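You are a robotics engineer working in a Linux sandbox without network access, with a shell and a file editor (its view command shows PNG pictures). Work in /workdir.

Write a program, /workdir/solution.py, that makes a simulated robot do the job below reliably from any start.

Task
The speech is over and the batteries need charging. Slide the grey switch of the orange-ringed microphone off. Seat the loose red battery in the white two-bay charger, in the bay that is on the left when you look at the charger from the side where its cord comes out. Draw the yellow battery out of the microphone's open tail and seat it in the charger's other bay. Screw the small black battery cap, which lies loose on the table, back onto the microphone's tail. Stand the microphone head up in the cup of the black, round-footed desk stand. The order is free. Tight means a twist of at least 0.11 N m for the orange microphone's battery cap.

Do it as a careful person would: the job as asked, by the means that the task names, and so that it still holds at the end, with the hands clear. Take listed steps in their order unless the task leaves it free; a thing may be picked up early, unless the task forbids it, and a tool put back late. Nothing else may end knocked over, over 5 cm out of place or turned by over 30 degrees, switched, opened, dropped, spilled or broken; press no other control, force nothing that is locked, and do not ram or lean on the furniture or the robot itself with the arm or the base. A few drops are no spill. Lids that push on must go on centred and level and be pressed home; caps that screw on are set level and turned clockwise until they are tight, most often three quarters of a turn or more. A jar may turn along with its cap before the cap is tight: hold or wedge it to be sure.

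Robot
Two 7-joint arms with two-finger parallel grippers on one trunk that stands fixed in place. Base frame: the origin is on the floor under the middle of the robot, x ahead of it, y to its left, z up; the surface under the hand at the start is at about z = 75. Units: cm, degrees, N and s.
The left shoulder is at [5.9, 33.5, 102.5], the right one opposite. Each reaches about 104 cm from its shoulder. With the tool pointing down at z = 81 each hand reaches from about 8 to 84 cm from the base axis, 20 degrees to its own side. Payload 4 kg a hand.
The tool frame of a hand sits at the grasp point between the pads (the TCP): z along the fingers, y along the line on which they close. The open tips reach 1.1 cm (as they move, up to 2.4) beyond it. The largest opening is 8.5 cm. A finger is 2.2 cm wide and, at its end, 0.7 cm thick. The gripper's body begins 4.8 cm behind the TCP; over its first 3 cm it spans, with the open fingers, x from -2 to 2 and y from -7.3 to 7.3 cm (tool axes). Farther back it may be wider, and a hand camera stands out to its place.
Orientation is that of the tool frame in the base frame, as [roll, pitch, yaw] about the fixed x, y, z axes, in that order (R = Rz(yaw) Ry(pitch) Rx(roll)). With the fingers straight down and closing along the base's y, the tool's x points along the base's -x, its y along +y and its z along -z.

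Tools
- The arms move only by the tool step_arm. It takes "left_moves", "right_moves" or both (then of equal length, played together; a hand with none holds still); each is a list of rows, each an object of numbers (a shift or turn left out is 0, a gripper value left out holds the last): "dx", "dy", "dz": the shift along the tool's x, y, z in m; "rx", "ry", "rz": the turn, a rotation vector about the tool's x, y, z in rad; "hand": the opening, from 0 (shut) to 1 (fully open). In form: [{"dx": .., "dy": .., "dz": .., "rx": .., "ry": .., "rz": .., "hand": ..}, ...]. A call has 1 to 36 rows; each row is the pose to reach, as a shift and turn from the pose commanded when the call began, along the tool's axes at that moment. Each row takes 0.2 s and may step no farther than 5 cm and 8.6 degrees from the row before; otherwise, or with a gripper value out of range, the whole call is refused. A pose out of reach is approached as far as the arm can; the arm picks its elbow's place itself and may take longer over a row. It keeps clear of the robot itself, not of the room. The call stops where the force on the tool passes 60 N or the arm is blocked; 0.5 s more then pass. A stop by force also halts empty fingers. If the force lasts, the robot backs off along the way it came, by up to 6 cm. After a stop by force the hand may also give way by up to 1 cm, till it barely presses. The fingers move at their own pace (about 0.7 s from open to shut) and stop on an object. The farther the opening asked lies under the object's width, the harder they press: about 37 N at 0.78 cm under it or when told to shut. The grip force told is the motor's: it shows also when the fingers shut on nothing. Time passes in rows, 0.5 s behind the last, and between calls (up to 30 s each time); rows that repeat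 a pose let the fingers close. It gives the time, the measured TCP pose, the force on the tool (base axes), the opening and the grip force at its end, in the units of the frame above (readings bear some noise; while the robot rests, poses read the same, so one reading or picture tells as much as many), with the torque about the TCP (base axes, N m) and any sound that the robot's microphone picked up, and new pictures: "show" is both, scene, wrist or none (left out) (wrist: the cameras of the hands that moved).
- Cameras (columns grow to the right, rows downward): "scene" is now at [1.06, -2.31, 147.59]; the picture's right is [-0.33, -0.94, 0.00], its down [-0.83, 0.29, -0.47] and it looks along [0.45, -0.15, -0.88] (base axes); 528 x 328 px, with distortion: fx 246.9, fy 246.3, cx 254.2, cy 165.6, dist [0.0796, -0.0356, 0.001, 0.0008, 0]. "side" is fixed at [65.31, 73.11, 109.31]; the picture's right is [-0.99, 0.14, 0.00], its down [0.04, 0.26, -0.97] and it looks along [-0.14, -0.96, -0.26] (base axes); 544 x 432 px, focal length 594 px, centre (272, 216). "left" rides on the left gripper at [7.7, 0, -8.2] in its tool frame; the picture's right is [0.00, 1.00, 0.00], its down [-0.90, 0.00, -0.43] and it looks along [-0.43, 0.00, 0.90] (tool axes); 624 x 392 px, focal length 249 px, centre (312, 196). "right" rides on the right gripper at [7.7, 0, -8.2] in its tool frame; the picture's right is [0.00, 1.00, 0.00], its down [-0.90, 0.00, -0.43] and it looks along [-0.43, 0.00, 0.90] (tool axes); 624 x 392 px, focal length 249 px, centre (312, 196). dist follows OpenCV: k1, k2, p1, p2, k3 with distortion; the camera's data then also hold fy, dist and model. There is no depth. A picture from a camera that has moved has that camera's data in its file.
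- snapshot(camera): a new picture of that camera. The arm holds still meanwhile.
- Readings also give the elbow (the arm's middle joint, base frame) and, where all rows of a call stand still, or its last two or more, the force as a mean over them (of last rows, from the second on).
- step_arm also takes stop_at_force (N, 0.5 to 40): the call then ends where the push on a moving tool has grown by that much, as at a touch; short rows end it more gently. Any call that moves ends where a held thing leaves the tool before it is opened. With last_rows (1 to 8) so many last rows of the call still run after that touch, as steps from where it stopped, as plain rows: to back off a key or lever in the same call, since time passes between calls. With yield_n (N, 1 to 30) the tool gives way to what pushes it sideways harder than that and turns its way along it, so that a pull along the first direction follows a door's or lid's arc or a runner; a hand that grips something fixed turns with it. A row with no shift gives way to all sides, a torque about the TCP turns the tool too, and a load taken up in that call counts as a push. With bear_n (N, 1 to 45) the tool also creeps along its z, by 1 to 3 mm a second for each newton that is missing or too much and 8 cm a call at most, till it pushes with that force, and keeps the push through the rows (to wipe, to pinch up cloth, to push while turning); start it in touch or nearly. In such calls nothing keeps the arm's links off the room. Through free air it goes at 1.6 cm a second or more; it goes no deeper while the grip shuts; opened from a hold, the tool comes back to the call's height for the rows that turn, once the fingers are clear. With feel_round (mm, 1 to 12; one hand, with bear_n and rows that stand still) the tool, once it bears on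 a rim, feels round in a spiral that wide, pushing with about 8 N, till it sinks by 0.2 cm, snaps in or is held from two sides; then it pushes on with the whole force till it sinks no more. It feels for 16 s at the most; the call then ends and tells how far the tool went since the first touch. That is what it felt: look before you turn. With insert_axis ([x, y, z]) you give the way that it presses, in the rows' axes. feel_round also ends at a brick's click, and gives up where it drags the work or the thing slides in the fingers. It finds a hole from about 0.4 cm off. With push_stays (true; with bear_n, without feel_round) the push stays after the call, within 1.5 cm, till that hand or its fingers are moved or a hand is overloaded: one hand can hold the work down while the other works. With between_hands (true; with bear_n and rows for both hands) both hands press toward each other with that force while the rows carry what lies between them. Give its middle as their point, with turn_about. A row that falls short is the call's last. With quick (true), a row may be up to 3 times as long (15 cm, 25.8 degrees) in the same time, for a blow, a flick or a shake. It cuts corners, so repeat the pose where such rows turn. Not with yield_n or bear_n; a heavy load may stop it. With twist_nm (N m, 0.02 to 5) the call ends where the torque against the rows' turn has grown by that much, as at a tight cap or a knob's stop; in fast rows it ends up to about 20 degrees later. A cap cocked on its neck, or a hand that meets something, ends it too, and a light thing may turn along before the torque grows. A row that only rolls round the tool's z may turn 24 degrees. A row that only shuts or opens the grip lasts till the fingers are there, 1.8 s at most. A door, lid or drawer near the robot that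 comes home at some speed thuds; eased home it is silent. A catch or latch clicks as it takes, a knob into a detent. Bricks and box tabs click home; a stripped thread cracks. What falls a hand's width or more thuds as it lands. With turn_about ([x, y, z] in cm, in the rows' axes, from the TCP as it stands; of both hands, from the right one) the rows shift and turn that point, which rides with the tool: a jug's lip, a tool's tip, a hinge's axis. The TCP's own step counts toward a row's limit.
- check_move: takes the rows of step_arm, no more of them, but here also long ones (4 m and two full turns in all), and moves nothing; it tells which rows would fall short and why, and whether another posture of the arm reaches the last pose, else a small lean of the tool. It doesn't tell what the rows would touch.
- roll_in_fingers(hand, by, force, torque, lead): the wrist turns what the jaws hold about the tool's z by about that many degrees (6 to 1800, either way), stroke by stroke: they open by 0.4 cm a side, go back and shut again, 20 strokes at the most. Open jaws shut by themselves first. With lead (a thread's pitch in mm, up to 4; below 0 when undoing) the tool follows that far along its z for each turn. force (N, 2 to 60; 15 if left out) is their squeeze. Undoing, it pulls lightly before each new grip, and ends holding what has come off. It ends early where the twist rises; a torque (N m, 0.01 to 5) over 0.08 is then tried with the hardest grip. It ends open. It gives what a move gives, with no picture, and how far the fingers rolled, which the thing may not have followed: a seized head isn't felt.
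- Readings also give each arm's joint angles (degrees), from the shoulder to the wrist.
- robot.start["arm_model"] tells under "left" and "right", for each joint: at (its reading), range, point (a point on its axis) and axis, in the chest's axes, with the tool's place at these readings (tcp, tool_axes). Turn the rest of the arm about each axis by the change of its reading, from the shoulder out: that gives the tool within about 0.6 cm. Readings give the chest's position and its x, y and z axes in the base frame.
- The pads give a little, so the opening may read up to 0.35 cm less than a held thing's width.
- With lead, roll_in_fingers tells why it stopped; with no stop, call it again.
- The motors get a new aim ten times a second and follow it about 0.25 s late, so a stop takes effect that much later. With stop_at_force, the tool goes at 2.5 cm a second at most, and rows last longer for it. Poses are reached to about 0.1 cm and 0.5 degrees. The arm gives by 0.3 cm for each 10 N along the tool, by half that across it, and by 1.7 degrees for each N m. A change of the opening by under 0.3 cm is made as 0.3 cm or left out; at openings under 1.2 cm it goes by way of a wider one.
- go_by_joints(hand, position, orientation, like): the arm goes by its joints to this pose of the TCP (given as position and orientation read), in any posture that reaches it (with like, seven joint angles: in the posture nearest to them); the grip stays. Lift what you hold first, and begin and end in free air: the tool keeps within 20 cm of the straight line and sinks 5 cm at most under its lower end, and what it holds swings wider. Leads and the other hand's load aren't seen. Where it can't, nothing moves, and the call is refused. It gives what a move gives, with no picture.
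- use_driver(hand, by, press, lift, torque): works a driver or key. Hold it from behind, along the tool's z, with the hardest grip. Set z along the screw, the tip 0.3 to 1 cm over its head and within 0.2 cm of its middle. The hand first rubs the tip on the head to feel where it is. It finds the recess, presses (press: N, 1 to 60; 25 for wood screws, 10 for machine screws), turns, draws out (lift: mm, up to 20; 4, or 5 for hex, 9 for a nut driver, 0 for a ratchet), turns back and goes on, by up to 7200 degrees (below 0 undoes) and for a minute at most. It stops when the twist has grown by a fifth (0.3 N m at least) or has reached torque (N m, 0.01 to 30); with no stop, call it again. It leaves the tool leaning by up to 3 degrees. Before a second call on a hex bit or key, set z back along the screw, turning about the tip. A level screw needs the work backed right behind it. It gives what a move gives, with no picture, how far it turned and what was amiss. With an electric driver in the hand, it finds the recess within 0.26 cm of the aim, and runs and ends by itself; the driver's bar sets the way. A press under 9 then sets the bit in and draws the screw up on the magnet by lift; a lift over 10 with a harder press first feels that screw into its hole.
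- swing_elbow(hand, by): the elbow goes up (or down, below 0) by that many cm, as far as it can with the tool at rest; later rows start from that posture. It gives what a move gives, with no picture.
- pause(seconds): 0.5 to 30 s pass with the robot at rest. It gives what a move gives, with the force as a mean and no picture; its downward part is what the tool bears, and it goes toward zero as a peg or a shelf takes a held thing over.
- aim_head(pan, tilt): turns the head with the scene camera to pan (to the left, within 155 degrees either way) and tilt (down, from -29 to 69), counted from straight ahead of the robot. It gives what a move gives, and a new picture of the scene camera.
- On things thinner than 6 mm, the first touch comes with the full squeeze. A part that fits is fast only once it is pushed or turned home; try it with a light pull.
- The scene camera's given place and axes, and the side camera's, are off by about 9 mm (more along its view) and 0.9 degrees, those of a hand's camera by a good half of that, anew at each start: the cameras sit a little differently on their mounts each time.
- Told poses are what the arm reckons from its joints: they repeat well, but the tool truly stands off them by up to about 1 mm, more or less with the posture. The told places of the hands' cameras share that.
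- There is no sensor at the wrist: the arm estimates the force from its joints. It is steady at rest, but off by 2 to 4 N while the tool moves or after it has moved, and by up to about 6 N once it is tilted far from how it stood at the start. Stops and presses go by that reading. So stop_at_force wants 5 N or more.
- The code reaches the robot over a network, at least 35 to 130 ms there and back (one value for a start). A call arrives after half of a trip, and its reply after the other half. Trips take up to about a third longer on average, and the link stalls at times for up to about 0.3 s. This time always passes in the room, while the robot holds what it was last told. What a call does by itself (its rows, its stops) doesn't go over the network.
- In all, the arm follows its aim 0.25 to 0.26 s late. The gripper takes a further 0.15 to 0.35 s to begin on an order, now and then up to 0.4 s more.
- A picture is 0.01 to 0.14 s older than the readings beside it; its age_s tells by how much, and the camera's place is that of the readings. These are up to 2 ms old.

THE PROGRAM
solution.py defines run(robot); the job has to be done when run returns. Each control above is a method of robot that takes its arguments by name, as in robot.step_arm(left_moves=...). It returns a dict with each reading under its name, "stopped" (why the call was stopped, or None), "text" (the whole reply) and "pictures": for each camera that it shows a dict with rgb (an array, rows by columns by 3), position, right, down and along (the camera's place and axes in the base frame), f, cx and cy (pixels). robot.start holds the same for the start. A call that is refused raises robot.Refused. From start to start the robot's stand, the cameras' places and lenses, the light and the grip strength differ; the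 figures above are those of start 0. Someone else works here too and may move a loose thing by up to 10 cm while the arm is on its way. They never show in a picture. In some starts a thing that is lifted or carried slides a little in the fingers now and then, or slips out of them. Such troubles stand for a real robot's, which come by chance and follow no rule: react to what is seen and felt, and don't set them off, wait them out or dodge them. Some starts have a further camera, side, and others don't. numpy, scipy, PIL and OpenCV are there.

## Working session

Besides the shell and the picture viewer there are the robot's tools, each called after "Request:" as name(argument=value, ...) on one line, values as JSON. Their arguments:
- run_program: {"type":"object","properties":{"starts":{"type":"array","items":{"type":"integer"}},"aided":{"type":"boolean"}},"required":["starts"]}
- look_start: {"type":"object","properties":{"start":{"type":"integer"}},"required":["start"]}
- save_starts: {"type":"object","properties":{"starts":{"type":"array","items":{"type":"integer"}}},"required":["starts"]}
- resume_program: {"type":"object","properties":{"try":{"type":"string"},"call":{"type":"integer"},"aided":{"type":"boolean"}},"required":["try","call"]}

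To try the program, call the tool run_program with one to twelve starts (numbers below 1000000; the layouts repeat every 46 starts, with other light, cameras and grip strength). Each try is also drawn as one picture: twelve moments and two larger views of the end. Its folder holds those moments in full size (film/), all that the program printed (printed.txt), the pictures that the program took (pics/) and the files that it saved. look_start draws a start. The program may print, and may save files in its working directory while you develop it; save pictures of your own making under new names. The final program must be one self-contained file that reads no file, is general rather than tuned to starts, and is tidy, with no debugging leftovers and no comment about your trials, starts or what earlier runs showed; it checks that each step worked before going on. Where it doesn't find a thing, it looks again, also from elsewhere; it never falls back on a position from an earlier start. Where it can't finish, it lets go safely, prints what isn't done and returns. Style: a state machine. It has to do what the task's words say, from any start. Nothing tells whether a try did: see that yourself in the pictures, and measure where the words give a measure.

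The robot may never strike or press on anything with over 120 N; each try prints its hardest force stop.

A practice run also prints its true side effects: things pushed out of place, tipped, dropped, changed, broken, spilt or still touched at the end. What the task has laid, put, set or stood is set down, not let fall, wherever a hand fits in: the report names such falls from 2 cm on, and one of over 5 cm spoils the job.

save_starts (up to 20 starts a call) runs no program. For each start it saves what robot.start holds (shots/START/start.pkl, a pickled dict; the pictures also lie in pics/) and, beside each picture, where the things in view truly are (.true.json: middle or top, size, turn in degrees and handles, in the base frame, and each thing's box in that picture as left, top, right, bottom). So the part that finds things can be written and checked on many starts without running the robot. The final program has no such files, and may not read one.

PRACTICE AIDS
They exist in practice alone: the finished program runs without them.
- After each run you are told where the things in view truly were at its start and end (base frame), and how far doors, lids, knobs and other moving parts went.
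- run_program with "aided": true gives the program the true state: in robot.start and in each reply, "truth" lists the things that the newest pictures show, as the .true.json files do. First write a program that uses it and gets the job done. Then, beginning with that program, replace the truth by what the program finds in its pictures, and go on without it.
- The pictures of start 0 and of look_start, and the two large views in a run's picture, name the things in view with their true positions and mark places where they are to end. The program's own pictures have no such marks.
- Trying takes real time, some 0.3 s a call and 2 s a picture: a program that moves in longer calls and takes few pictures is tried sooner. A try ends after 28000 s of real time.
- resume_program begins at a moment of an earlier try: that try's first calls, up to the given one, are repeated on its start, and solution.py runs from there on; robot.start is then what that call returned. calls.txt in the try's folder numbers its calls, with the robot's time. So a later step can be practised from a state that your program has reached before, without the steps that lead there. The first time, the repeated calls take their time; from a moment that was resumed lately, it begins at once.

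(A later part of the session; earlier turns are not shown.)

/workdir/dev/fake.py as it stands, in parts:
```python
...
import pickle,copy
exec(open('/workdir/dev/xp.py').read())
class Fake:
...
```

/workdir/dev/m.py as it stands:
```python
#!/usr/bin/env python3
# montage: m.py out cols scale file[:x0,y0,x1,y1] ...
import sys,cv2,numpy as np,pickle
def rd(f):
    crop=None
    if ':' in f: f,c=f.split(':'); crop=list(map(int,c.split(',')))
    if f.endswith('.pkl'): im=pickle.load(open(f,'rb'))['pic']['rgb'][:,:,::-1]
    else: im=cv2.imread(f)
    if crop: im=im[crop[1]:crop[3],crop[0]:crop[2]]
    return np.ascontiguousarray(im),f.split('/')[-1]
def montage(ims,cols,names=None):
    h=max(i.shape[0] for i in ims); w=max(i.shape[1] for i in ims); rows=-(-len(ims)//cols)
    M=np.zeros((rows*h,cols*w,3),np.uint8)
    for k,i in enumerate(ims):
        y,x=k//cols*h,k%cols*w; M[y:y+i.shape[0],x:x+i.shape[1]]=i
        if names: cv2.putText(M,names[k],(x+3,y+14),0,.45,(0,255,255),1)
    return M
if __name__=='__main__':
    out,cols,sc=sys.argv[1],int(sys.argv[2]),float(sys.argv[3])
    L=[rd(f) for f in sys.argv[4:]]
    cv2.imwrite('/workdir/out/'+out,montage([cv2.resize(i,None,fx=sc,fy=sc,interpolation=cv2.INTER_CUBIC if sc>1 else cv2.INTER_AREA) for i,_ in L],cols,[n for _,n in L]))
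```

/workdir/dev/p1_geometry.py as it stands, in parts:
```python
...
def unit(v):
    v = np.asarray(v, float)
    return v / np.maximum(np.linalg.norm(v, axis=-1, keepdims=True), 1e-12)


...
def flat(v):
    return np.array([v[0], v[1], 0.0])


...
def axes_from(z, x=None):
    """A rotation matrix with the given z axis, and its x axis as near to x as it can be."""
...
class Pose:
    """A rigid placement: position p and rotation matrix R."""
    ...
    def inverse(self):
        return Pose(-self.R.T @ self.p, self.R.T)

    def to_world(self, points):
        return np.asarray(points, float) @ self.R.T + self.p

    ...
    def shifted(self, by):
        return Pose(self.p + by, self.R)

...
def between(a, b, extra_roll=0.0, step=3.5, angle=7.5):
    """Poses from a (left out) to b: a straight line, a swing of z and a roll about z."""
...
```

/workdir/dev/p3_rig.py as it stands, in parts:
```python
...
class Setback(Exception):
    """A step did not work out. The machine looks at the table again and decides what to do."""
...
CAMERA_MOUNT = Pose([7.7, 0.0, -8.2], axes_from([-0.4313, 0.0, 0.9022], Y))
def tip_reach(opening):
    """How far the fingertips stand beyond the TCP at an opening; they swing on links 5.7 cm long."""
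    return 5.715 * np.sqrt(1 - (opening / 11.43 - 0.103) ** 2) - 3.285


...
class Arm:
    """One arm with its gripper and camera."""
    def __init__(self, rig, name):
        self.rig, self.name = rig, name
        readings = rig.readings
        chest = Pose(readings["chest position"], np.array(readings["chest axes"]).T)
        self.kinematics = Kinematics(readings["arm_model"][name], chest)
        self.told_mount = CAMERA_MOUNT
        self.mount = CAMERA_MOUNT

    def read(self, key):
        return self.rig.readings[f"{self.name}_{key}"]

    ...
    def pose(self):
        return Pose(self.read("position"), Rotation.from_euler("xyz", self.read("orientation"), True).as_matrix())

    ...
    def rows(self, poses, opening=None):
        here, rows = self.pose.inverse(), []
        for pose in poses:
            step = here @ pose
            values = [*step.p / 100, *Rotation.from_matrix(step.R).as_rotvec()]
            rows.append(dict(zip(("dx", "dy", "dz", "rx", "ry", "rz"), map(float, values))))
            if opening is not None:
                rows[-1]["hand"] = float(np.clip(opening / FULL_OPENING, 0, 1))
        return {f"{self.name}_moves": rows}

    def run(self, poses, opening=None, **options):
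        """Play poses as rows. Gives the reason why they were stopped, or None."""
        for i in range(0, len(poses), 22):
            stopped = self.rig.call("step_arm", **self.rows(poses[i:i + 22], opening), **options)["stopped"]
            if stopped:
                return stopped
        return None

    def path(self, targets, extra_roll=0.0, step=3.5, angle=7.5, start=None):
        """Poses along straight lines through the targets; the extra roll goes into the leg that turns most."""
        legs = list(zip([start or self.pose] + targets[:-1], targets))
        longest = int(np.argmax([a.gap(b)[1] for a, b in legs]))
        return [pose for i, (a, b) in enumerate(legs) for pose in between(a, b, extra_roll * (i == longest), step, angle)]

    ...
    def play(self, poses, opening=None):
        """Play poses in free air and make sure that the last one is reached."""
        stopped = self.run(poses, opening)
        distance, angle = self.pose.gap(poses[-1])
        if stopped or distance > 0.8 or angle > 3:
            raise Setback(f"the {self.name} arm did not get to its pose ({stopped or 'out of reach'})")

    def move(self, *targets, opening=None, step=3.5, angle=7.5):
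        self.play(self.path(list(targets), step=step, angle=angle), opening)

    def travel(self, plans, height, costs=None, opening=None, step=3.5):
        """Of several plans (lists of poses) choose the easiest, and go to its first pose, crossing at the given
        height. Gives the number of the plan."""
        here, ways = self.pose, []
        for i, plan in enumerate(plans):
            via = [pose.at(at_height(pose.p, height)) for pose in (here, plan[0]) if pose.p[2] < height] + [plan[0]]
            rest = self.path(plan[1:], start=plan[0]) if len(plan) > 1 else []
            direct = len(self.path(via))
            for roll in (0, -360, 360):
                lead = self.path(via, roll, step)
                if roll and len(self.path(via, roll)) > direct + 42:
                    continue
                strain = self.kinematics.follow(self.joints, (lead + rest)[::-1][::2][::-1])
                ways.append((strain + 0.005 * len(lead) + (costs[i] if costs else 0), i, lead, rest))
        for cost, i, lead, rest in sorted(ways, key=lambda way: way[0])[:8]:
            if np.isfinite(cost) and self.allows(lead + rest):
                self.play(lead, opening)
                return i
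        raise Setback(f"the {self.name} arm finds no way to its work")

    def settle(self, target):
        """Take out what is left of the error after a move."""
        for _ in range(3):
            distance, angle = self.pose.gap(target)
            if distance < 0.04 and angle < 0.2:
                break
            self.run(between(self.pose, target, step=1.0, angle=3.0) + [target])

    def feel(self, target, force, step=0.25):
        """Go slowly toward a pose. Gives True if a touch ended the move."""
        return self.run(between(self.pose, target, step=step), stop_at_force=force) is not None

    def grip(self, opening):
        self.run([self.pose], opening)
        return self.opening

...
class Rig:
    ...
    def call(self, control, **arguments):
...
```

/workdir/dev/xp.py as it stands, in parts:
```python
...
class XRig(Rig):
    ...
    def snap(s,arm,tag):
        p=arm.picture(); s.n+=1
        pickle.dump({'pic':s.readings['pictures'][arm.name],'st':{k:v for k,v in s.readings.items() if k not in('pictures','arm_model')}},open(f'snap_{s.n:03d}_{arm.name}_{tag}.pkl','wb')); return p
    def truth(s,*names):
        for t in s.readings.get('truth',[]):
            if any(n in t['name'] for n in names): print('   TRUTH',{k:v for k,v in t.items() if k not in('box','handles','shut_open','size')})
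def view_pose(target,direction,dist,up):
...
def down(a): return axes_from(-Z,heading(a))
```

```bash
cd /workdir; R=runs/009_start0; grep -v "60.0, -7.0" $R/printed.txt | cut -c1-330 | sed 's/q=\[[^]]*\]//' | head -32; ls $R/*.pkl | xargs -n1 basename | tr '\n' ' '; C=212,90,412,290; dev/m.py a.png 4 2.2 $R/snap_*obs1*:$C $R/snap_*obs2*:$C $R/snap_*obs4*:$C $R/snap_*obs6*:$C $R/snap_*held_up*:212,150,412,350 $R/snap_*over*:212,150,412,350 $R/snap_*after.pkl:212,130,412,330 $R/snap_*after2*:212,130,412,330
```

```text
check 16 right hand would fall short: row 11, 12, 13, 14, 15, 16 (row 11: joint 7 at its end (1 is at the shoulder); short by 0.3 cm and 64.0 degrees; another posture of the arm reaches the last pose)
check 16 right hand would fall short: row 11, 12, 13, 14, 15, 16 (row 11: joint 7 at its end (1 is at the shoulder); short by 0.4 cm and 67.0 degrees; another posture of the arm reaches the last pose)
#4 t=5.2 step_arm  right p=[40.03, 1.63, 84.58] o=[180.0, 46.1, -106.7] F=[-0.1, -1.3, 0.8] w=8.51 g=0.1   
#6 t=6.9 step_arm  right p=[39.98, -10.42, 88.65] o=[-179.8, 46.0, -106.6] F=[-0.5, -0.2, 0.1] w=8.51 g=0.1   
#8 t=11.0 step_arm  left p=[55.37, 7.54, 82.58] o=[179.8, 0.1, -80.0] F=[-0.3, 0.7, 0.2] w=8.51 g=0.1   
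#9 t=12.6 step_arm  left p=[55.38, 7.54, 82.56] o=[179.8, 0.0, -80.0] F=[0.0, 0.7, -0.2] w=3.56 g=0.1   
#11 t=14.3 step_arm  left p=[55.4, 7.48, 77.58] o=[-179.8, -0.1, -80.0] F=[-0.3, 1.0, 1.0] w=3.56 g=0.1   
#12 t=15.3 step_arm  left p=[55.38, 7.46, 77.55] o=[-179.8, -0.1, -80.0] F=[-0.4, 1.1, 0.9] w=3.56 g=0.2   
#13 t=16.3 step_arm  left p=[55.45, 7.57, 77.58] o=[179.7, 0.1, -80.0] F=[-0.6, 0.6, 0.1] w=3.56 g=0.2   
#14 t=17.3 step_arm  left p=[55.4, 7.45, 77.6] o=[179.8, 0.1, -80.0] F=[-0.4, 0.8, -0.5] w=3.56 g=0.0   
#16 t=18.8 step_arm  left p=[55.39, 7.46, 77.59] o=[-179.8, -0.1, -80.0] F=[-0.5, 1.0, -0.2] w=1.4 g=36.5   
#18 t=20.4 step_arm  left p=[55.39, 7.53, 82.57] o=[179.9, 0.1, -80.0] F=[0.3, 0.4, -0.6] w=1.4 g=36.8   
#20 t=23.9 step_arm  left p=[42.99, 11.68, 83.06] o=[179.9, 0.0, 179.9] F=[-1.2, 0.6, -0.3] w=1.4 g=36.9   
#21 t=24.9 step_arm  left p=[42.95, 11.72, 81.44] o=[179.8, 0.0, 179.9] F=[-1.0, 1.1, -0.5] w=1.4 g=36.7   
#22 t=25.9 step_arm  left p=[43.03, 11.67, 81.47] o=[-179.9, -0.1, -179.7] F=[-1.2, 0.9, -0.3] w=1.4 g=37.3   
#23 t=26.9 step_arm  left p=[43.06, 11.66, 81.61] o=[-179.9, 0.0, 179.8] F=[-1.3, 1.2, -0.1] w=1.4 g=37.3   
#24 t=27.9 step_arm  left p=[42.94, 11.74, 81.45] o=[-179.9, -0.1, -179.7] F=[-0.9, 1.1, 0.2] w=1.4 g=36.7   
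#26 t=29.4 step_arm  right p=[39.99, 1.67, 84.57] o=[179.8, 46.0, -106.8] F=[1.1, 0.1, 0.2] w=8.51 g=0.0   
   TRUTH {'name': 'rechargeable cell', 'centre': [43.0, 11.8, 79.6], 'yaw': 90.0, 'tilt': 90, 'foot_top_z': [78.8, 80.4]}
#28 t=33.3 step_arm {'stop_at_force': 6} left p=[43.01, 11.73, 80.26] o=[-179.9, 0.0, -179.8] F=[-0.8, 1.0, 1.2] w=1.4 g=36.7  stopped in row 16 (left hand): the force on the tool changed by as much as was asked; the  
   TRUTH {'name': 'rechargeable cell', 'centre': [43.0, 11.8, 78.4], 'yaw': 90.0, 'tilt': 90, 'foot_top_z': [77.6, 79.2]}
#31 t=35.3 step_arm {'stop_at_force': 15} left p=[43.01, 11.7, 80.16] o=[-179.9, 0.1, -179.7] F=[-3.7, 2.5, 10.5] w=1.4 g=36.8   
   TRUTH {'name': 'rechargeable cell', 'centre': [43.1, 11.7, 78.3], 'yaw': 90.0, 'tilt': 90, 'foot_top_z': [77.5, 79.1]}
#33 t=37.2 step_arm {'stop_at_force': 15} left p=[43.01, 11.6, 79.78] o=[-179.8, 0.1, -179.8] F=[-4.4, 2.0, 14.4] w=1.4 g=37.0   
   TRUTH {'name': 'rechargeable cell', 'centre': [43.1, 11.6, 77.9], 'yaw': 90.0, 'tilt': 90, 'foot_top_z': [77.1, 78.7]}
#35 t=38.9 step_arm  left p=[43.01, 11.6, 79.78] o=[-179.9, 0.0, -179.7] F=[-0.3, 0.8, -0.3] w=2.39 g=0.1   
#36 t=39.9 step_arm  left p=[42.95, 11.77, 82.86] o=[-179.9, 0.1, 179.8] F=[-0.5, 0.4, -1.4] w=2.39 g=0.1   
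   TRUTH {'name': 'rechargeable cell', 'centre': [43.1, 11.6, 77.9], 'yaw': 90.0, 'tilt': 90, 'foot_top_z': [77.1, 78.7]}
#39 t=41.5 step_arm  left p=[42.97, 11.79, 82.81] o=[179.6, 0.2, 179.8] F=[-0.6, -0.1, -0.5] w=0.0 g=29.2   
#40 t=46.5 step_arm {'stop_at_force': 6} left p=[42.98, 11.77, 80.99] o=[-179.9, 0.0, 179.8] F=[0.5, 0.0, 0.7] w=0.0 g=29.8  stopped in row 22 (left hand): the force on the tool changed by as much as was asked; the  
#41 t=49.7 step_arm {'stop_at_force': 20} left p=[42.97, 11.58, 80.57] o=[-179.7, 0.1, 179.6] F=[-4.2, -0.2, 18.2] w=0.0 g=26.9   
   TRUTH {'name': 'rechargeable cell', 'centre': [43.1, 11.5, 77.5], 'yaw': 90.0, 'tilt': 90, 'foot_top_z': [76.8, 78.2]}
snap_001_right_obs0.pkl snap_002_left_pre.pkl snap_003_left_at.pkl snap_004_left_held.pkl snap_005_left_held_up.pkl snap_006_left_over.pkl snap_007_right_obs1.pkl snap_008_left_touch.pkl snap_009_right_obs2.pkl snap_010_right_obs3.pkl snap_011_right_obs3.pkl snap_012_left_after.pkl snap_013_right_obs4.pkl snap_014_right_obs5.pkl snap_015_right_obs5.pkl snap_016_left_after2.pkl snap_017_right_obs6.pkl [ WARN:0@0.008] global loadsave.cpp:275 findDecoder imread_('runs/009_start0/snap_*obs1*'): can't open/read file: check file path/integrity
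Traceback (most recent call last):
  File "/workdir/dev/m.py", line 20, in <module>
    L=[rd(f) for f in sys.argv[4:]]
       ~~^^^
  File "/workdir/dev/m.py", line 9, in rd
    if crop: im=im[crop[1]:crop[3],crop[0]:crop[2]]
                ~~^^^^^^^^^^^^^^^^^^^^^^^^^^^^^^^^^
TypeError: 'NoneType' object is not subscriptable
```

View /workdir/out/a.png

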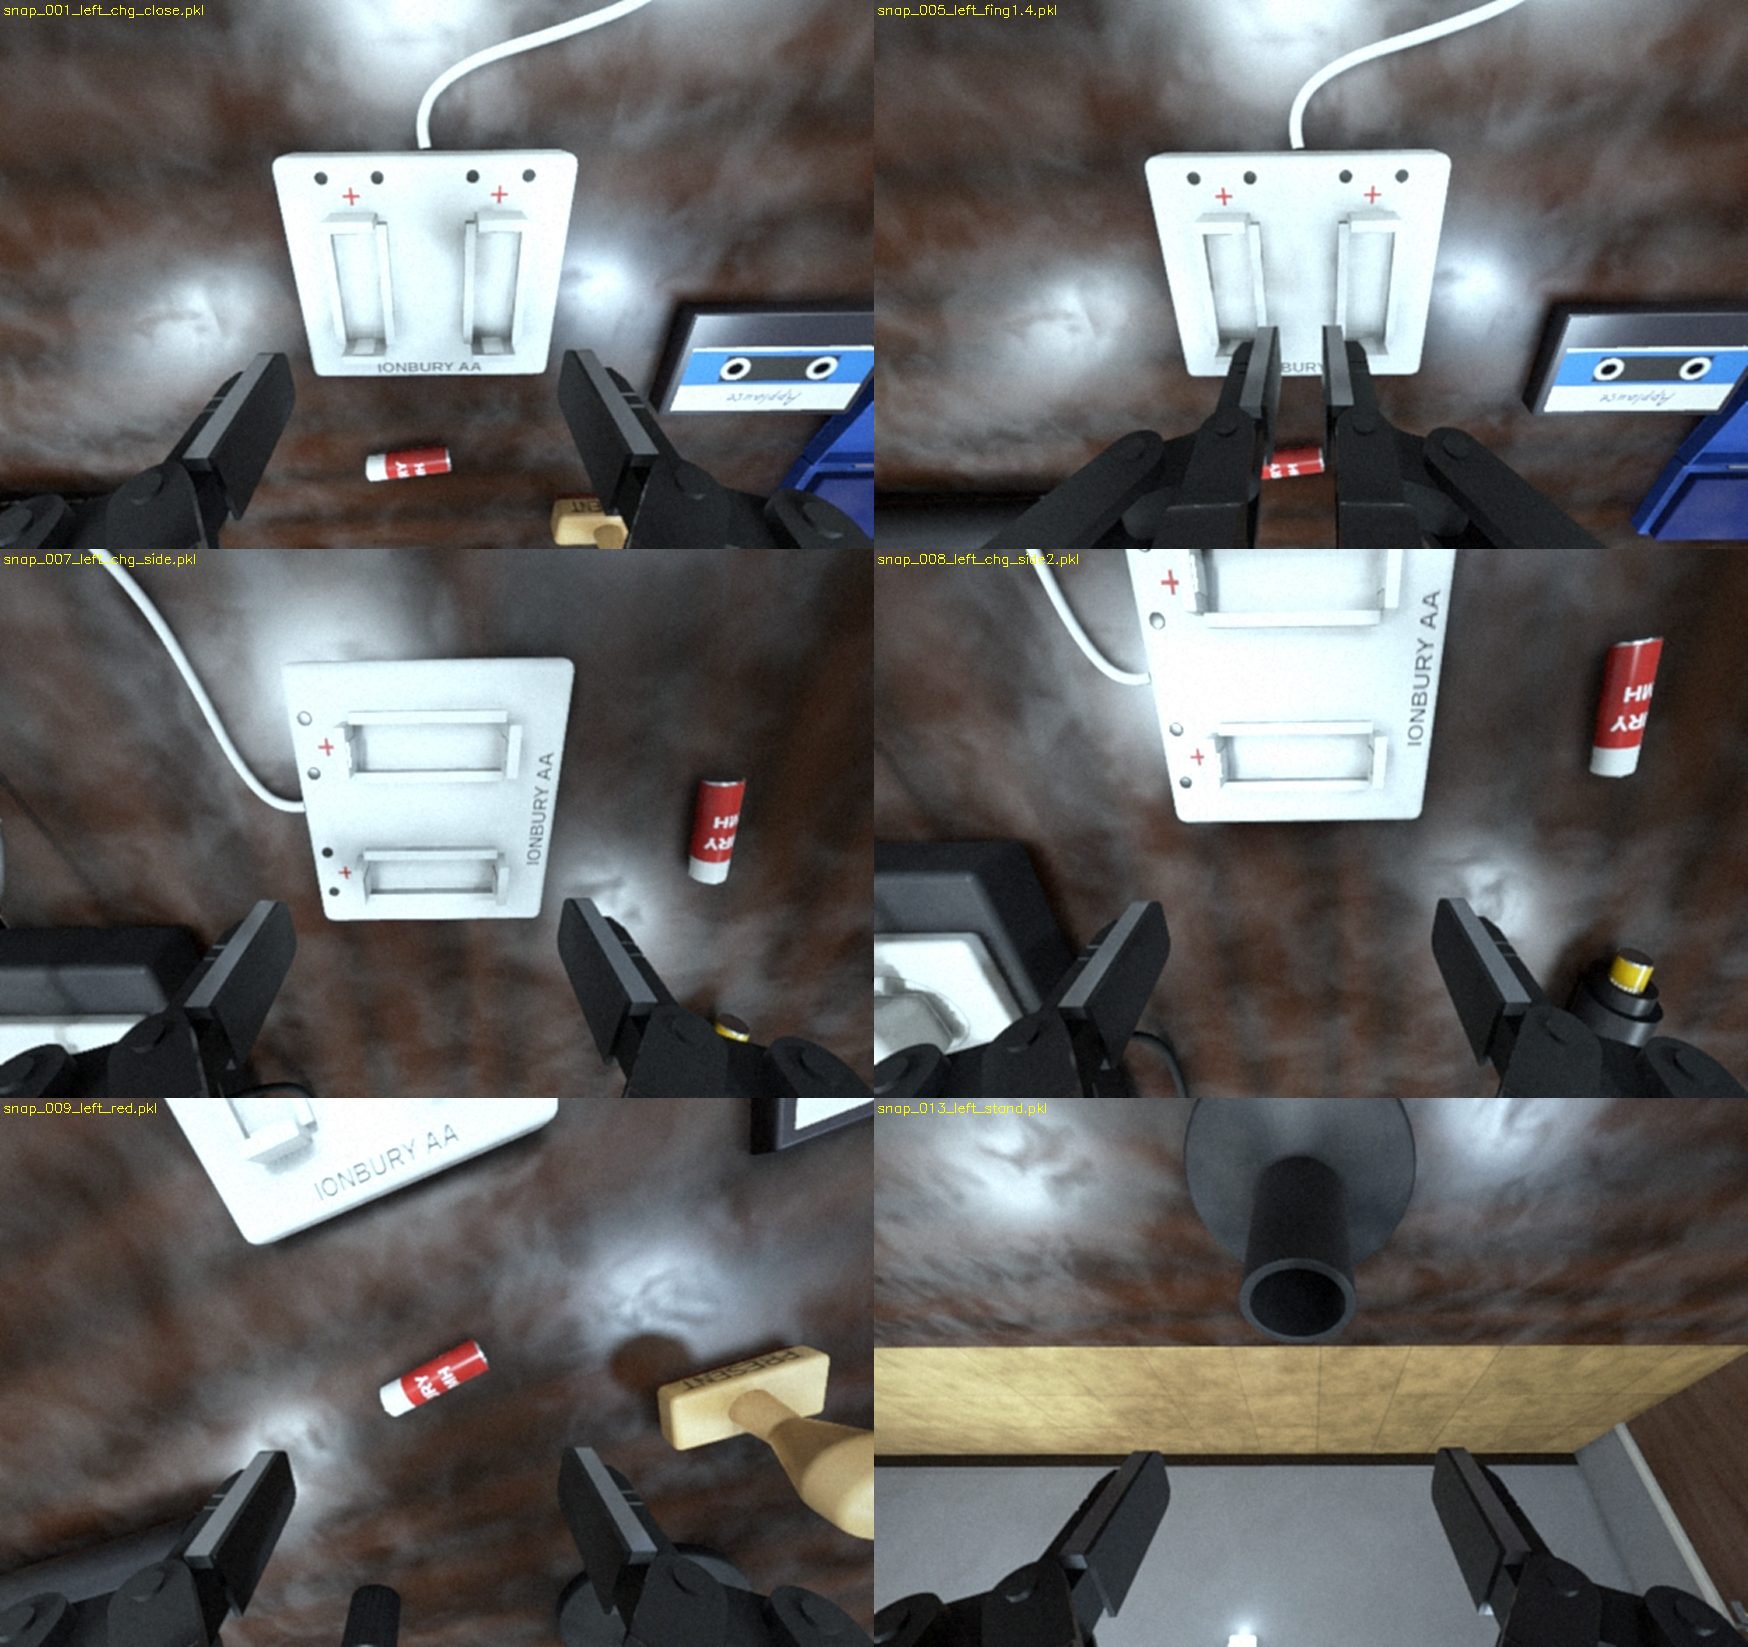

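```bash
cd /workdir; sed -i "s/^    if f.endswith('.pkl')/    import glob; f=sorted(glob.glob(f))[0]\n    if f.endswith('.pkl')/" dev/m.py; R=runs/009_start0; C=232,120,392,260; D=232,170,392,310; dev/m.py a.png 4 2.4 $R/snap_*obs1*:$C $R/snap_*obs2*:$C $R/snap_*obs4*:$C $R/snap_*obs6*:$C $R/snap_*held_up*:$D $R/snap_*over*:$D $R/snap_*after.pkl:$D $R/snap_*after2*:$D
```

```text
(no output)
```

View /workdir/out/a.png

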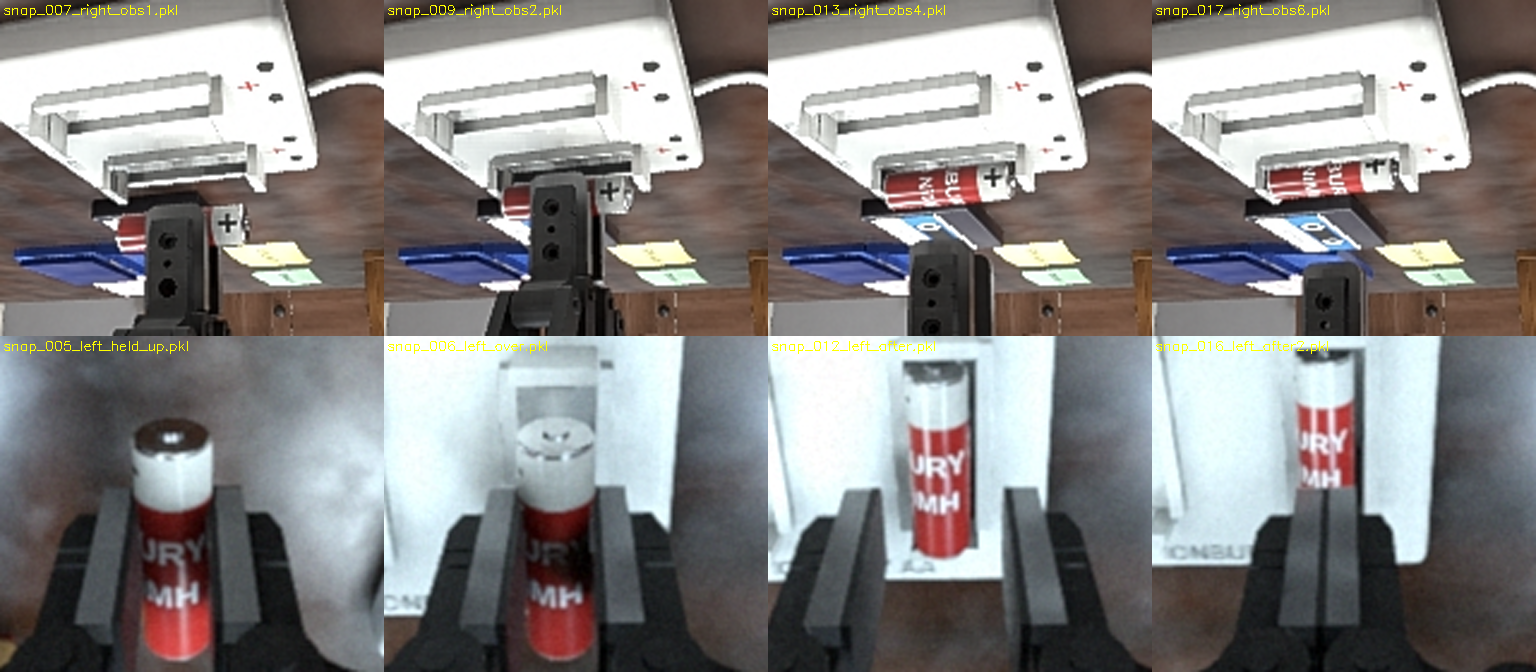

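```bash
cd /workdir
python3 - <<'E'
s=open('dev/p3_rig.py').read()
s=s.replace("""        self.mount = CAMERA_MOUNT

""","""        self.mount = CAMERA_MOUNT
        self.aim = self.pose

""")
s=s.replace("here, rows = self.pose.inverse(), []","here, rows = self.aim.inverse(), []")
s=s.replace('''            stopped = self.rig.call("step_arm", **self.rows(poses[i:i + 22], opening), **options)["stopped"]
            if stopped:
                return stopped
        return None
''','''            part = poses[i:i + 22]
            stopped = self.rig.call("step_arm", **self.rows(part, opening), **options)["stopped"]
            if stopped:
                self.aim = self.pose
                return stopped
            self.aim = part[-1]
        return None
''')
s=s.replace("legs = list(zip([start or self.pose]","legs = list(zip([start or self.aim]")
s=s.replace('''        if stopped or distance > 0.8 or angle > 3:
            raise Setback(f"the {self.name} arm did not get to its pose ({stopped or 'out of reach'})")
''','''        if distance > 0.15 or angle > 0.7:
            self.aim = self.pose
            if not stopped and distance < 1.5 and angle < 6:
                stopped = self.run(between(self.aim, poses[-1], step=0.5, angle=2))
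                distance, angle = self.pose.gap(poses[-1])
        if stopped or distance > 0.5 or angle > 2:
            self.aim = self.pose
            raise Setback(f"the {self.name} arm did not get to its pose ({stopped or 'out of reach'})")
''')
i=s.index("    def settle(");j=s.index("    def feel(")
s=s[:i]+s[j:]
s=s.replace("between(self.pose, target, step=step), stop_at_force","between(self.aim, target, step=step), stop_at_force").replace("self.run([self.pose], opening)","self.run([self.aim], opening)")
s=s.replace("here, ways = self.pose, []","here, ways = self.aim, []")
open('dev/p3_rig.py','w').write(s)
s=open('dev/xp.py').read()
s=s.replace("{k:v for k,v in t.items() if k not in('box','handles','shut_open','size')})","t['name'][-12:],*[t[k] for k in('centre','yaw','tilt','now') if k in t])")
s+='''
MIC=Pose([60,-6.03,76.56],axes_from([0,-1,.052],Z))   # z toward the head, x = switch side
def ms(s,h=0): return MIC.to_world([h,0,s])
def across(point,toward_cam,lean,beyond,w):
    """grip a level rod: camera side toward_cam, fingers leaning toward it by lean; tips go beyond past the axis"""
    z=-Z*np.cos(np.radians(lean))+unit(flat(toward_cam))*np.sin(np.radians(lean))
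    return Pose(point-z*(tip_reach(w)-beyond),axes_from(z,unit(flat(toward_cam))))
'''
open('dev/xp.py','w').write(s)
E
cat > solution.py <<'E'
exec(open('/workdir/dev/xp.py').read())
def run(robot):
    g=XRig(robot); L,R=g.left,g.right
    R.move(R.pose.at([52,-32,100]))
    G=across(ms(3.5),-Y,40,0.9,3.4)
    L.travel([[G.shifted(6*Z),G]],92,opening=5.5); g.snap(L,'pre'); L.move(G,step=1); L.grip(0); g.snap(L,'hold')
    P=Pose(ms(12.7,1.9)+Z*tip_reach(0),down(180))
    R.travel([[P.shifted(2*Z),P,P.shifted(2*Y)]],92,opening=0); g.snap(R,'sw0'); R.move(P.shifted(0.6*Z))
    R.feel(P.shifted(-0.6*Z),5,0.1); g.snap(R,'sw1'); g.snap(L,'sw1')
    R.move(R.aim.shifted(0.12*Z))
    for i in range(6):
        st=R.feel(R.aim.shifted(-0.35*MIC.z),20,0.1); g.truth('microphone switch')
    g.snap(R,'sw2'); g.snap(L,'sw2'); g.truth('microphone')
    R.move(R.aim.shifted(0.5*MIC.z+0.1*Z),R.aim.shifted(3*Z+0.5*MIC.z)); g.snap(R,'sw3')
    R.move(R.aim.at([56,-32,92]))
    L.grip(5.5); L.move(G.shifted(-G.z*8),step=1.5); g.snap(L,'rel'); g.truth('microphone')
    H=across(ms(13.5),Y,20,1.0,3.8)
    R.travel([[H.shifted(5*Z),H]],90,opening=6); R.move(H,step=1); R.grip(0); g.snap(R,'hold'); 
    C=across(ms(-1.3),-Y,30,0.45,1.4)
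    L.travel([[C.shifted(-C.z*4),C]],82,opening=3); g.snap(L,'y0'); L.move(C,step=1); g.snap(L,'y1'); L.grip(0); g.snap(L,'y2'); g.snap(R,'y2')
    for i in range(5):
        L.feel(L.aim.shifted(-0.9*MIC.z),35,0.3)
    g.snap(L,'y3'); g.snap(R,'y3'); g.truth('cell','ringed')
    L.move(L.aim.shifted(1.5*Y+1*Z)); L.feel(L.aim.shifted(-2.5*Z),5,0.15); L.grip(3); L.move(L.aim.shifted(-C.z*5),step=1.5); g.snap(L,'y4'); g.truth('cell')
    L.move(L.aim.at([55,20,95]))
    g.call('pause',seconds=1); print(g.readings['right_ft_torque'])
    R.move(H.shifted(3*Z),step=0.7); g.call('pause',seconds=1); print(g.readings['right_ft_torque']); g.snap(R,'lift'); g.truth('ringed')
    R.feel(H.shifted(-0.3*Z),6); R.grip(6); R.move(H.shifted(6*Z)); g.snap(R,'free'); g.truth('microphone')
E
python3 dev/fake.py | tail -2 | cut -c1-200
```

```text
#61 t=0.0 step_arm  right p=[60.0, -19.94, 78.16] o=[180.0, -20.0, 90.0] F=[0.0, 0.0, 0.0] w=6.0 g=0.1 q=[-15, 55, -33, 85, 9, 44, 79]  
#62 t=0.0 step_arm  right p=[60.0, -19.94, 84.46] o=[180.0, -20.0, 90.0] F=[0.0, 0.0, 0.0] w=6.0 g=0.1 q=[-16, 49, -34, 83, 7, 51, 79]  
```

Request:
run_program(starts=[0], aided=true)

```text
start 0: the program ran to its end; ended at 73 s after 65 calls; force stops 0; side effects: none; picture: runs/010_start0/film.png
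truly, at the start (base frame, cm): orange microphone switch middle [60.0, -16.9, 79.3], slid to 1.0 (shut 0.0, open 1.0); rechargeable cell middle [55.4, 7.5, 75.7], turned -170.0 degrees; right charger bay top [43.0, 11.7, 76.8], turned 90.0 degrees; rechargeable cell middle [60.0, -7.0, 76.6], turned -90.0 degrees; left charger bay top [43.0, 6.3, 76.8], turned 90.0 degrees; orange-ringed microphone middle [60.0, -16.3, 77.1], turned -90.0 degrees; cup of the desk stand top [77.0, 15.0, 77.0], turned 180.0 degrees; reset key middle [41.0, -36.2, 80.8], slid to -0.0 (shut 0.0, open 0.2); timer power switch middle [45.9, -36.6, 77.5], slid to 0.0 (shut 0.0, open 1.2); cell charger middle [43.0, 9.0, 76.5], turned 90.0 degrees; applause cassette middle [48.2, 26.0, 75.6], turned -90.0 degrees; start and stop key middle [41.0, -40.8, 80.8], slid to -0.0 (shut 0.0, open 0.2); pen pot middle [27.0, 32.0, 79.9], turned 180.0 degrees; charger cord middle [28.2, 11.3, 76.5]; rubber stamp middle [61.0, 20.0, 78.8], turned -90.0 degrees; timer plug middle [25.0, -15.0, 79.2], turned 180.0 degrees
truly, at the end (base frame, cm): orange microphone switch middle [59.1, -15.8, 79.0], slid to -0.0 (shut 0.0, open 1.0); rechargeable cell middle [55.4, 7.5, 75.7], turned -170.0 degrees; right charger bay top [43.0, 11.7, 76.8], turned 90.0 degrees; rechargeable cell middle [59.9, -0.8, 75.7], turned 0.0 degrees; left charger bay top [43.0, 6.3, 76.8], turned 90.0 degrees; orange-ringed microphone middle [60.0, -16.2, 77.1], turned -7.0 degrees; cup of the desk stand top [77.0, 15.0, 77.0], turned 180.0 degrees; rubber stamp middle [61.0, 20.0, 78.8], turned -90.0 degrees; applause cassette middle [48.2, 26.0, 75.6], turned -90.0 degrees; orange microphone's battery cap middle [70.0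, -2.0, 76.8], turned 180.0 degrees; timer power switch middle [45.9, -36.6, 77.5], slid to 0.0 (shut 0.0, open 1.2); cell charger middle [43.0, 9.0, 76.5], turned 90.0 degrees; reset key middle [41.0, -36.2, 80.8], slid to -0.0 (shut 0.0, open 0.2); ink pad lid middle [52.4, 37.0, 75.5], turned to 175.0 degrees (shut 0.0, open 175.0); ink pad middle [59.6, 37.0, 75.7], turned 180.0 degrees; start and stop key middle [41.0, -40.8, 80.8], slid to -0.0 (shut 0.0, open 0.2)
truly, parts that move: orange microphone switch slides from 0 (shut) to 10 (open) mm: 10 at the start, -0 to 10 on the way, -0 at the end; reset key slides from 0 (shut) to 2 (open) mm: -0 at the start, -0 to -0 on the way, -0 at the end; timer power switch slides from 0 (shut) to 12 (open) mm: 0 at the start, 0 to 0 on the way, 0 at the end; start and stop key slides from 0 (shut) to 2 (open) mm: -0 at the start, -0 to -0 on the way, -0 at the end; speech length dial turns from 0 (shut) to 180 (open) degrees: 0 at the start, 0 to 0 on the way, 0 at the end; ink pad lid turns from 0 (shut) to 175 (open) degrees: 175 at the start, 175 to 175 on the way, 175 at the end
76.5] 90.0 0
#52 t=54.0 step_arm  left p=[59.96, 2.25, 79.01] o=[179.9, -30.0, -89.8] F=[-0.6, 1.1, 1.3] w=1.44 g=36.9 q=[3, 56, -24, 81, -15, 38, 86]  
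#53 t=57.2 step_arm {'stop_at_force': 5} left p=[59.95, 2.28, 77.64] o=[179.9, -30.0, -89.8] F=[-1.6, 0.5, 2.3] w=1.44 g=36.9 q=[3, 57, -24, 81, -15, 37, 87] stopped in row 13 (left hand): the force on the tool changed by as much as was asked; the  
#54 t=58.4 step_arm  left p=[59.95, 2.29, 77.64] o=[179.9, -30.0, -89.8] F=[-1.2, 0.6, 1.7] w=3.01 g=0.0 q=[3, 57, -24, 81, -15, 37, 87]  
#55 t=59.8 step_arm  left p=[59.99, 4.84, 82.01] o=[-180.0, -30.1, -89.8] F=[0.1, -0.1, 0.4] w=3.01 g=0.1 q=[0, 53, -24, 82, -15, 42, 86]  
   TRUTH rgeable cell [55.4, 7.5, 75.7] -170.0 90
   TRUTH rgeable cell [59.9, -0.8, 75.7] 0.0 90
   TRUTH cell charger [43.0, 9.0, 76.5] 90.0 0
#57 t=61.8 step_arm  left p=[55.02, 19.95, 95.04] o=[-180.0, -30.1, -89.8] F=[-0.3, 0.6, 0.7] w=3.01 g=0.1 q=[-21, 35, -29, 89, -16, 59, 95]  
#58 t=63.4 pause {'seconds': 1} left p=[55.01, 19.95, 94.99] o=[179.9, -30.1, -89.8] F=[-0.4, 0.7, 0.8] w=3.01 g=0.2 q=[-21, 35, -29, 89, -16, 59, 95]  
#58 t=63.4 pause {'seconds': 1} right p=[59.96, -19.98, 78.45] o=[-179.7, -19.9, 90.0] F=[0.3, -0.1, 1.3] w=3.8 g=35.7 q=[-13, 53, -27, 85, 3, 44, 84]  
[-0.36, -0.09, 0.23]
#59 t=65.0 step_arm  right p=[60.0, -19.99, 81.44] o=[-179.7, -20.0, 90.0] F=[-0.7, -1.5, -2.2] w=3.8 g=35.8 q=[-13, 51, -28, 84, 2, 48, 83]  
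#60 t=66.6 pause {'seconds': 1} left p=[55.02, 19.95, 95.0] o=[179.9, -30.1, -89.8] F=[-0.2, 0.6, 0.8] w=3.01 g=0.0 q=[-21, 35, -29, 89, -16, 59, 95]  
#60 t=66.6 pause {'seconds': 1} right p=[60.01, -19.98, 81.4] o=[-179.7, -20.0, 90.0] F=[-0.8, -1.5, -2.3] w=3.8 g=35.6 q=[-13, 51, -28, 84, 2, 47, 83]  
[0.02, 0.11, -0.09]
   TRUTH d microphone [59.9, -16.1, 80.0] -6.0 93
#62 t=70.4 step_arm {'stop_at_force': 6} right p=[60.01, -20.02, 78.43] o=[-179.7, -19.9, 90.0] F=[-0.1, -0.4, -0.8] w=3.8 g=35.3 q=[-13, 53, -28, 85, 3, 44, 84] stopped in row 14 (right hand): the force on the tool changed by as much as was asked; the 
#63 t=71.6 step_arm  right p=[60.02, -20.02, 78.45] o=[-179.7, -20.0, 90.0] F=[1.2, -0.5, 1.4] w=5.99 g=0.0 q=[-13, 53, -28, 85, 3, 44, 84]  
#64 t=72.6 step_arm  right p=[59.91, -19.89, 84.48] o=[-180.0, -20.0, 90.0] F=[0.3, -0.4, 1.1] w=5.99 g=0.1 q=[-14, 48, -29, 83, 2, 51, 83]  
   TRUTH phone switch [59.1, -15.8, 79.0] -0.0
   TRUTH d microphone [60.0, -16.2, 77.1] -7.0 93
   TRUTH  battery cap [70.0, -2.0, 76.8] 180.0 0
```

```bash
cd /workdir; R=runs/010_start0; cut -c1-250 $R/printed.txt | sed 's/q=\[[^]]*\]//; s/step_arm//; s/ o=\[[^]]*\]//; s/the force on.*//' | grep -v "charger\|55.4, 7.5" | head -62; dev/m.py a.png 3 0.9 $R/snap_*left_hold* $R/snap_*right_sw1* $R/snap_*left_sw2* $R/snap_*left_rel* $R/snap_*left_y1* $R/snap_*left_y3* 
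```

```text
#1 t=1.4   right p=[52.04, -32.03, 99.95] F=[-0.2, 0.1, 1.2] w=8.51 g=0.1   
#3 t=6.4   left p=[59.93, -8.62, 83.81] F=[-0.5, 0.3, 0.2] w=5.53 g=0.0   
#5 t=8.3   left p=[60.0, -8.61, 77.84] F=[-0.3, -0.2, 0.5] w=5.53 g=0.0   
#6 t=9.7   left p=[59.98, -8.59, 77.84] F=[-0.6, -0.4, 0.7] w=3.4 g=37.3   
#9 t=12.5   right p=[59.96, -18.52, 83.46] F=[-0.3, -0.8, 1.3] w=0.0 g=27.5   
#11 t=13.4   right p=[60.01, -18.59, 82.14] F=[0.7, 0.4, 1.5] w=0.0 g=27.0   
#12 t=16.1  {'stop_at_force': 5} right p=[60.07, -18.54, 81.52] F=[-0.8, 0.4, 1.5] w=0.0 g=27.1  stopped in row 10 (right hand): 
#15 t=17.1   right p=[60.03, -18.54, 81.65] F=[-1.2, 0.0, 0.4] w=0.0 g=26.8   
#16 t=18.5  {'stop_at_force': 20} right p=[60.04, -18.28, 81.63] F=[-0.3, -0.2, 0.7] w=0.0 g=27.4   
   TRUTH phone switch [60.0, -16.9, 79.3] 1.0
#17 t=19.9  {'stop_at_force': 20} right p=[60.08, -17.96, 81.61] F=[-0.5, -3.2, 0.9] w=0.0 g=27.2   
   TRUTH phone switch [60.1, -16.8, 79.3] 1.0
#18 t=21.2  {'stop_at_force': 20} right p=[60.1, -17.8, 81.62] F=[-0.5, -5.4, 1.2] w=0.0 g=27.9   
   TRUTH phone switch [60.1, -16.7, 79.3] 0.98
#19 t=22.6  {'stop_at_force': 20} right p=[60.15, -17.59, 81.63] F=[-0.8, -7.2, 1.7] w=0.0 g=27.4   
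   TRUTH phone switch [60.1, -16.5, 79.3] 0.96
#20 t=24.1  {'stop_at_force': 20} right p=[60.02, -16.93, 81.53] F=[-0.8, -3.8, 2.3] w=0.0 g=26.7   ['heard: click']
   TRUTH phone switch [60.0, -15.8, 79.3] -0.0
#21 t=25.4  {'stop_at_force': 20} right p=[60.07, -16.84, 81.53] F=[0.6, -6.0, 1.6] w=0.0 g=27.1   
   TRUTH phone switch [60.1, -15.7, 79.3] -0.0
   TRUTH phone switch [60.1, -15.7, 79.3] -0.0
   TRUTH d microphone [60.1, -16.0, 77.1] -90.0 93
   TRUTH  battery cap [70.0, -2.0, 76.8] 180.0 0
   TRUTH e desk stand [77.0, 15.0, 79.7] 180.0 0
#24 t=27.4   right p=[59.97, -17.06, 84.47] F=[0.3, 0.6, 0.8] w=0.0 g=27.1   
#25 t=29.0   right p=[60.11, -16.92, 84.58] F=[-0.1, -0.3, 1.3] w=0.0 g=27.6   
#27 t=30.7   right p=[56.08, -31.92, 92.11] F=[-0.2, 0.9, 0.5] w=0.0 g=27.2   
#28 t=31.5   right p=[56.01, -32.04, 92.02] F=[0.0, 0.0, 1.1] w=0.0 g=27.5   
#29 t=32.6   left p=[60.0, -8.58, 77.83] F=[-0.6, 0.5, 0.9] w=5.53 g=0.0   
#30 t=34.5   left p=[59.94, -3.41, 83.95] F=[0.6, -1.1, 1.2] w=5.53 g=0.0   
   TRUTH phone switch [58.4, -15.9, 79.0] -0.0
   TRUTH d microphone [59.2, -16.3, 77.1] -9.0 93
   TRUTH  battery cap [70.0, -2.0, 76.8] 180.0 0
   TRUTH e desk stand [77.0, 15.0, 79.7] 180.0 0
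#33 t=38.7   right p=[59.98, -20.01, 83.43] F=[0.4, -0.6, 0.5] w=6.05 g=0.1   
#34 t=40.3   right p=[59.98, -19.99, 78.41] F=[0.4, -0.7, 1.1] w=6.05 g=0.2   
#35 t=42.2   right p=[59.98, -19.98, 78.43] F=[1.0, -0.5, 1.0] w=3.8 g=36.3   
#38 t=43.6   left p=[60.0, -1.7, 81.63] F=[-1.0, -0.3, 0.4] w=3.04 g=0.1   
#40 t=45.1   left p=[60.04, -3.76, 78.21] F=[-0.3, 0.0, 0.7] w=3.04 g=0.0   
#42 t=46.6   left p=[59.93, -3.75, 78.19] F=[-2.8, -0.4, 0.9] w=1.44 g=37.4   
#45 t=48.0  {'stop_at_force': 35} left p=[59.94, -2.84, 78.12] F=[-2.1, -1.1, 1.1] w=1.44 g=37.2   
#46 t=49.2  {'stop_at_force': 35} left p=[59.91, -1.91, 78.08] F=[-1.5, -0.2, 0.7] w=1.44 g=36.9   
#47 t=50.4  {'stop_at_force': 35} left p=[59.92, -0.92, 78.08] F=[-1.1, 0.0, 1.6] w=1.44 g=36.6   
#48 t=51.6  {'stop_at_force': 35} left p=[60.02, -0.09, 78.03] F=[-1.3, 0.3, 0.7] w=1.44 g=37.2   
#49 t=52.8  {'stop_at_force': 35} left p=[59.99, 0.78, 78.03] F=[-1.0, 0.2, 0.8] w=1.44 g=36.8   
   TRUTH rgeable cell [60.0, -2.3, 76.3] -7.0 86
   TRUTH d microphone [59.9, -16.1, 77.1] -7.0 93
#52 t=54.0   left p=[59.96, 2.25, 79.01] F=[-0.6, 1.1, 1.3] w=1.44 g=36.9   
#53 t=57.2  {'stop_at_force': 5} left p=[59.95, 2.28, 77.64] F=[-1.6, 0.5, 2.3] w=1.44 g=36.9  stopped in row 13 (left hand): 
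#54 t=58.4   left p=[59.95, 2.29, 77.64] F=[-1.2, 0.6, 1.7] w=3.01 g=0.0   
#55 t=59.8   left p=[59.99, 4.84, 82.01] F=[0.1, -0.1, 0.4] w=3.01 g=0.1   
   TRUTH rgeable cell [59.9, -0.8, 75.7] 0.0 90
#57 t=61.8   left p=[55.02, 19.95, 95.04] F=[-0.3, 0.6, 0.7] w=3.01 g=0.1   
#58 t=63.4 pause {'seconds': 1} left p=[55.01, 19.95, 94.99] F=[-0.4, 0.7, 0.8] w=3.01 g=0.2   
#58 t=63.4 pause {'seconds': 1} right p=[59.96, -19.98, 78.45] F=[0.3, -0.1, 1.3] w=3.8 g=35.7   
[-0.36, -0.09, 0.23]
#59 t=65.0   right p=[60.0, -19.99, 81.44] F=[-0.7, -1.5, -2.2] w=3.8 g=35.8   
#60 t=66.6 pause {'seconds': 1} left p=[55.02, 19.95, 95.0] F=[-0.2, 0.6, 0.8] w=3.01 g=0.0   
#60 t=66.6 pause {'seconds': 1} right p=[60.01, -19.98, 81.4] F=[-0.8, -1.5, -2.3] w=3.8 g=35.6   
[0.02, 0.11, -0.09]
   TRUTH d microphone [59.9, -16.1, 80.0] -6.0 93
#62 t=70.4  {'stop_at_force': 6} right p=[60.01, -20.02, 78.43] F=[-0.1, -0.4, -0.8] w=3.8 g=35.3  stopped in row 14 (right hand): 
```

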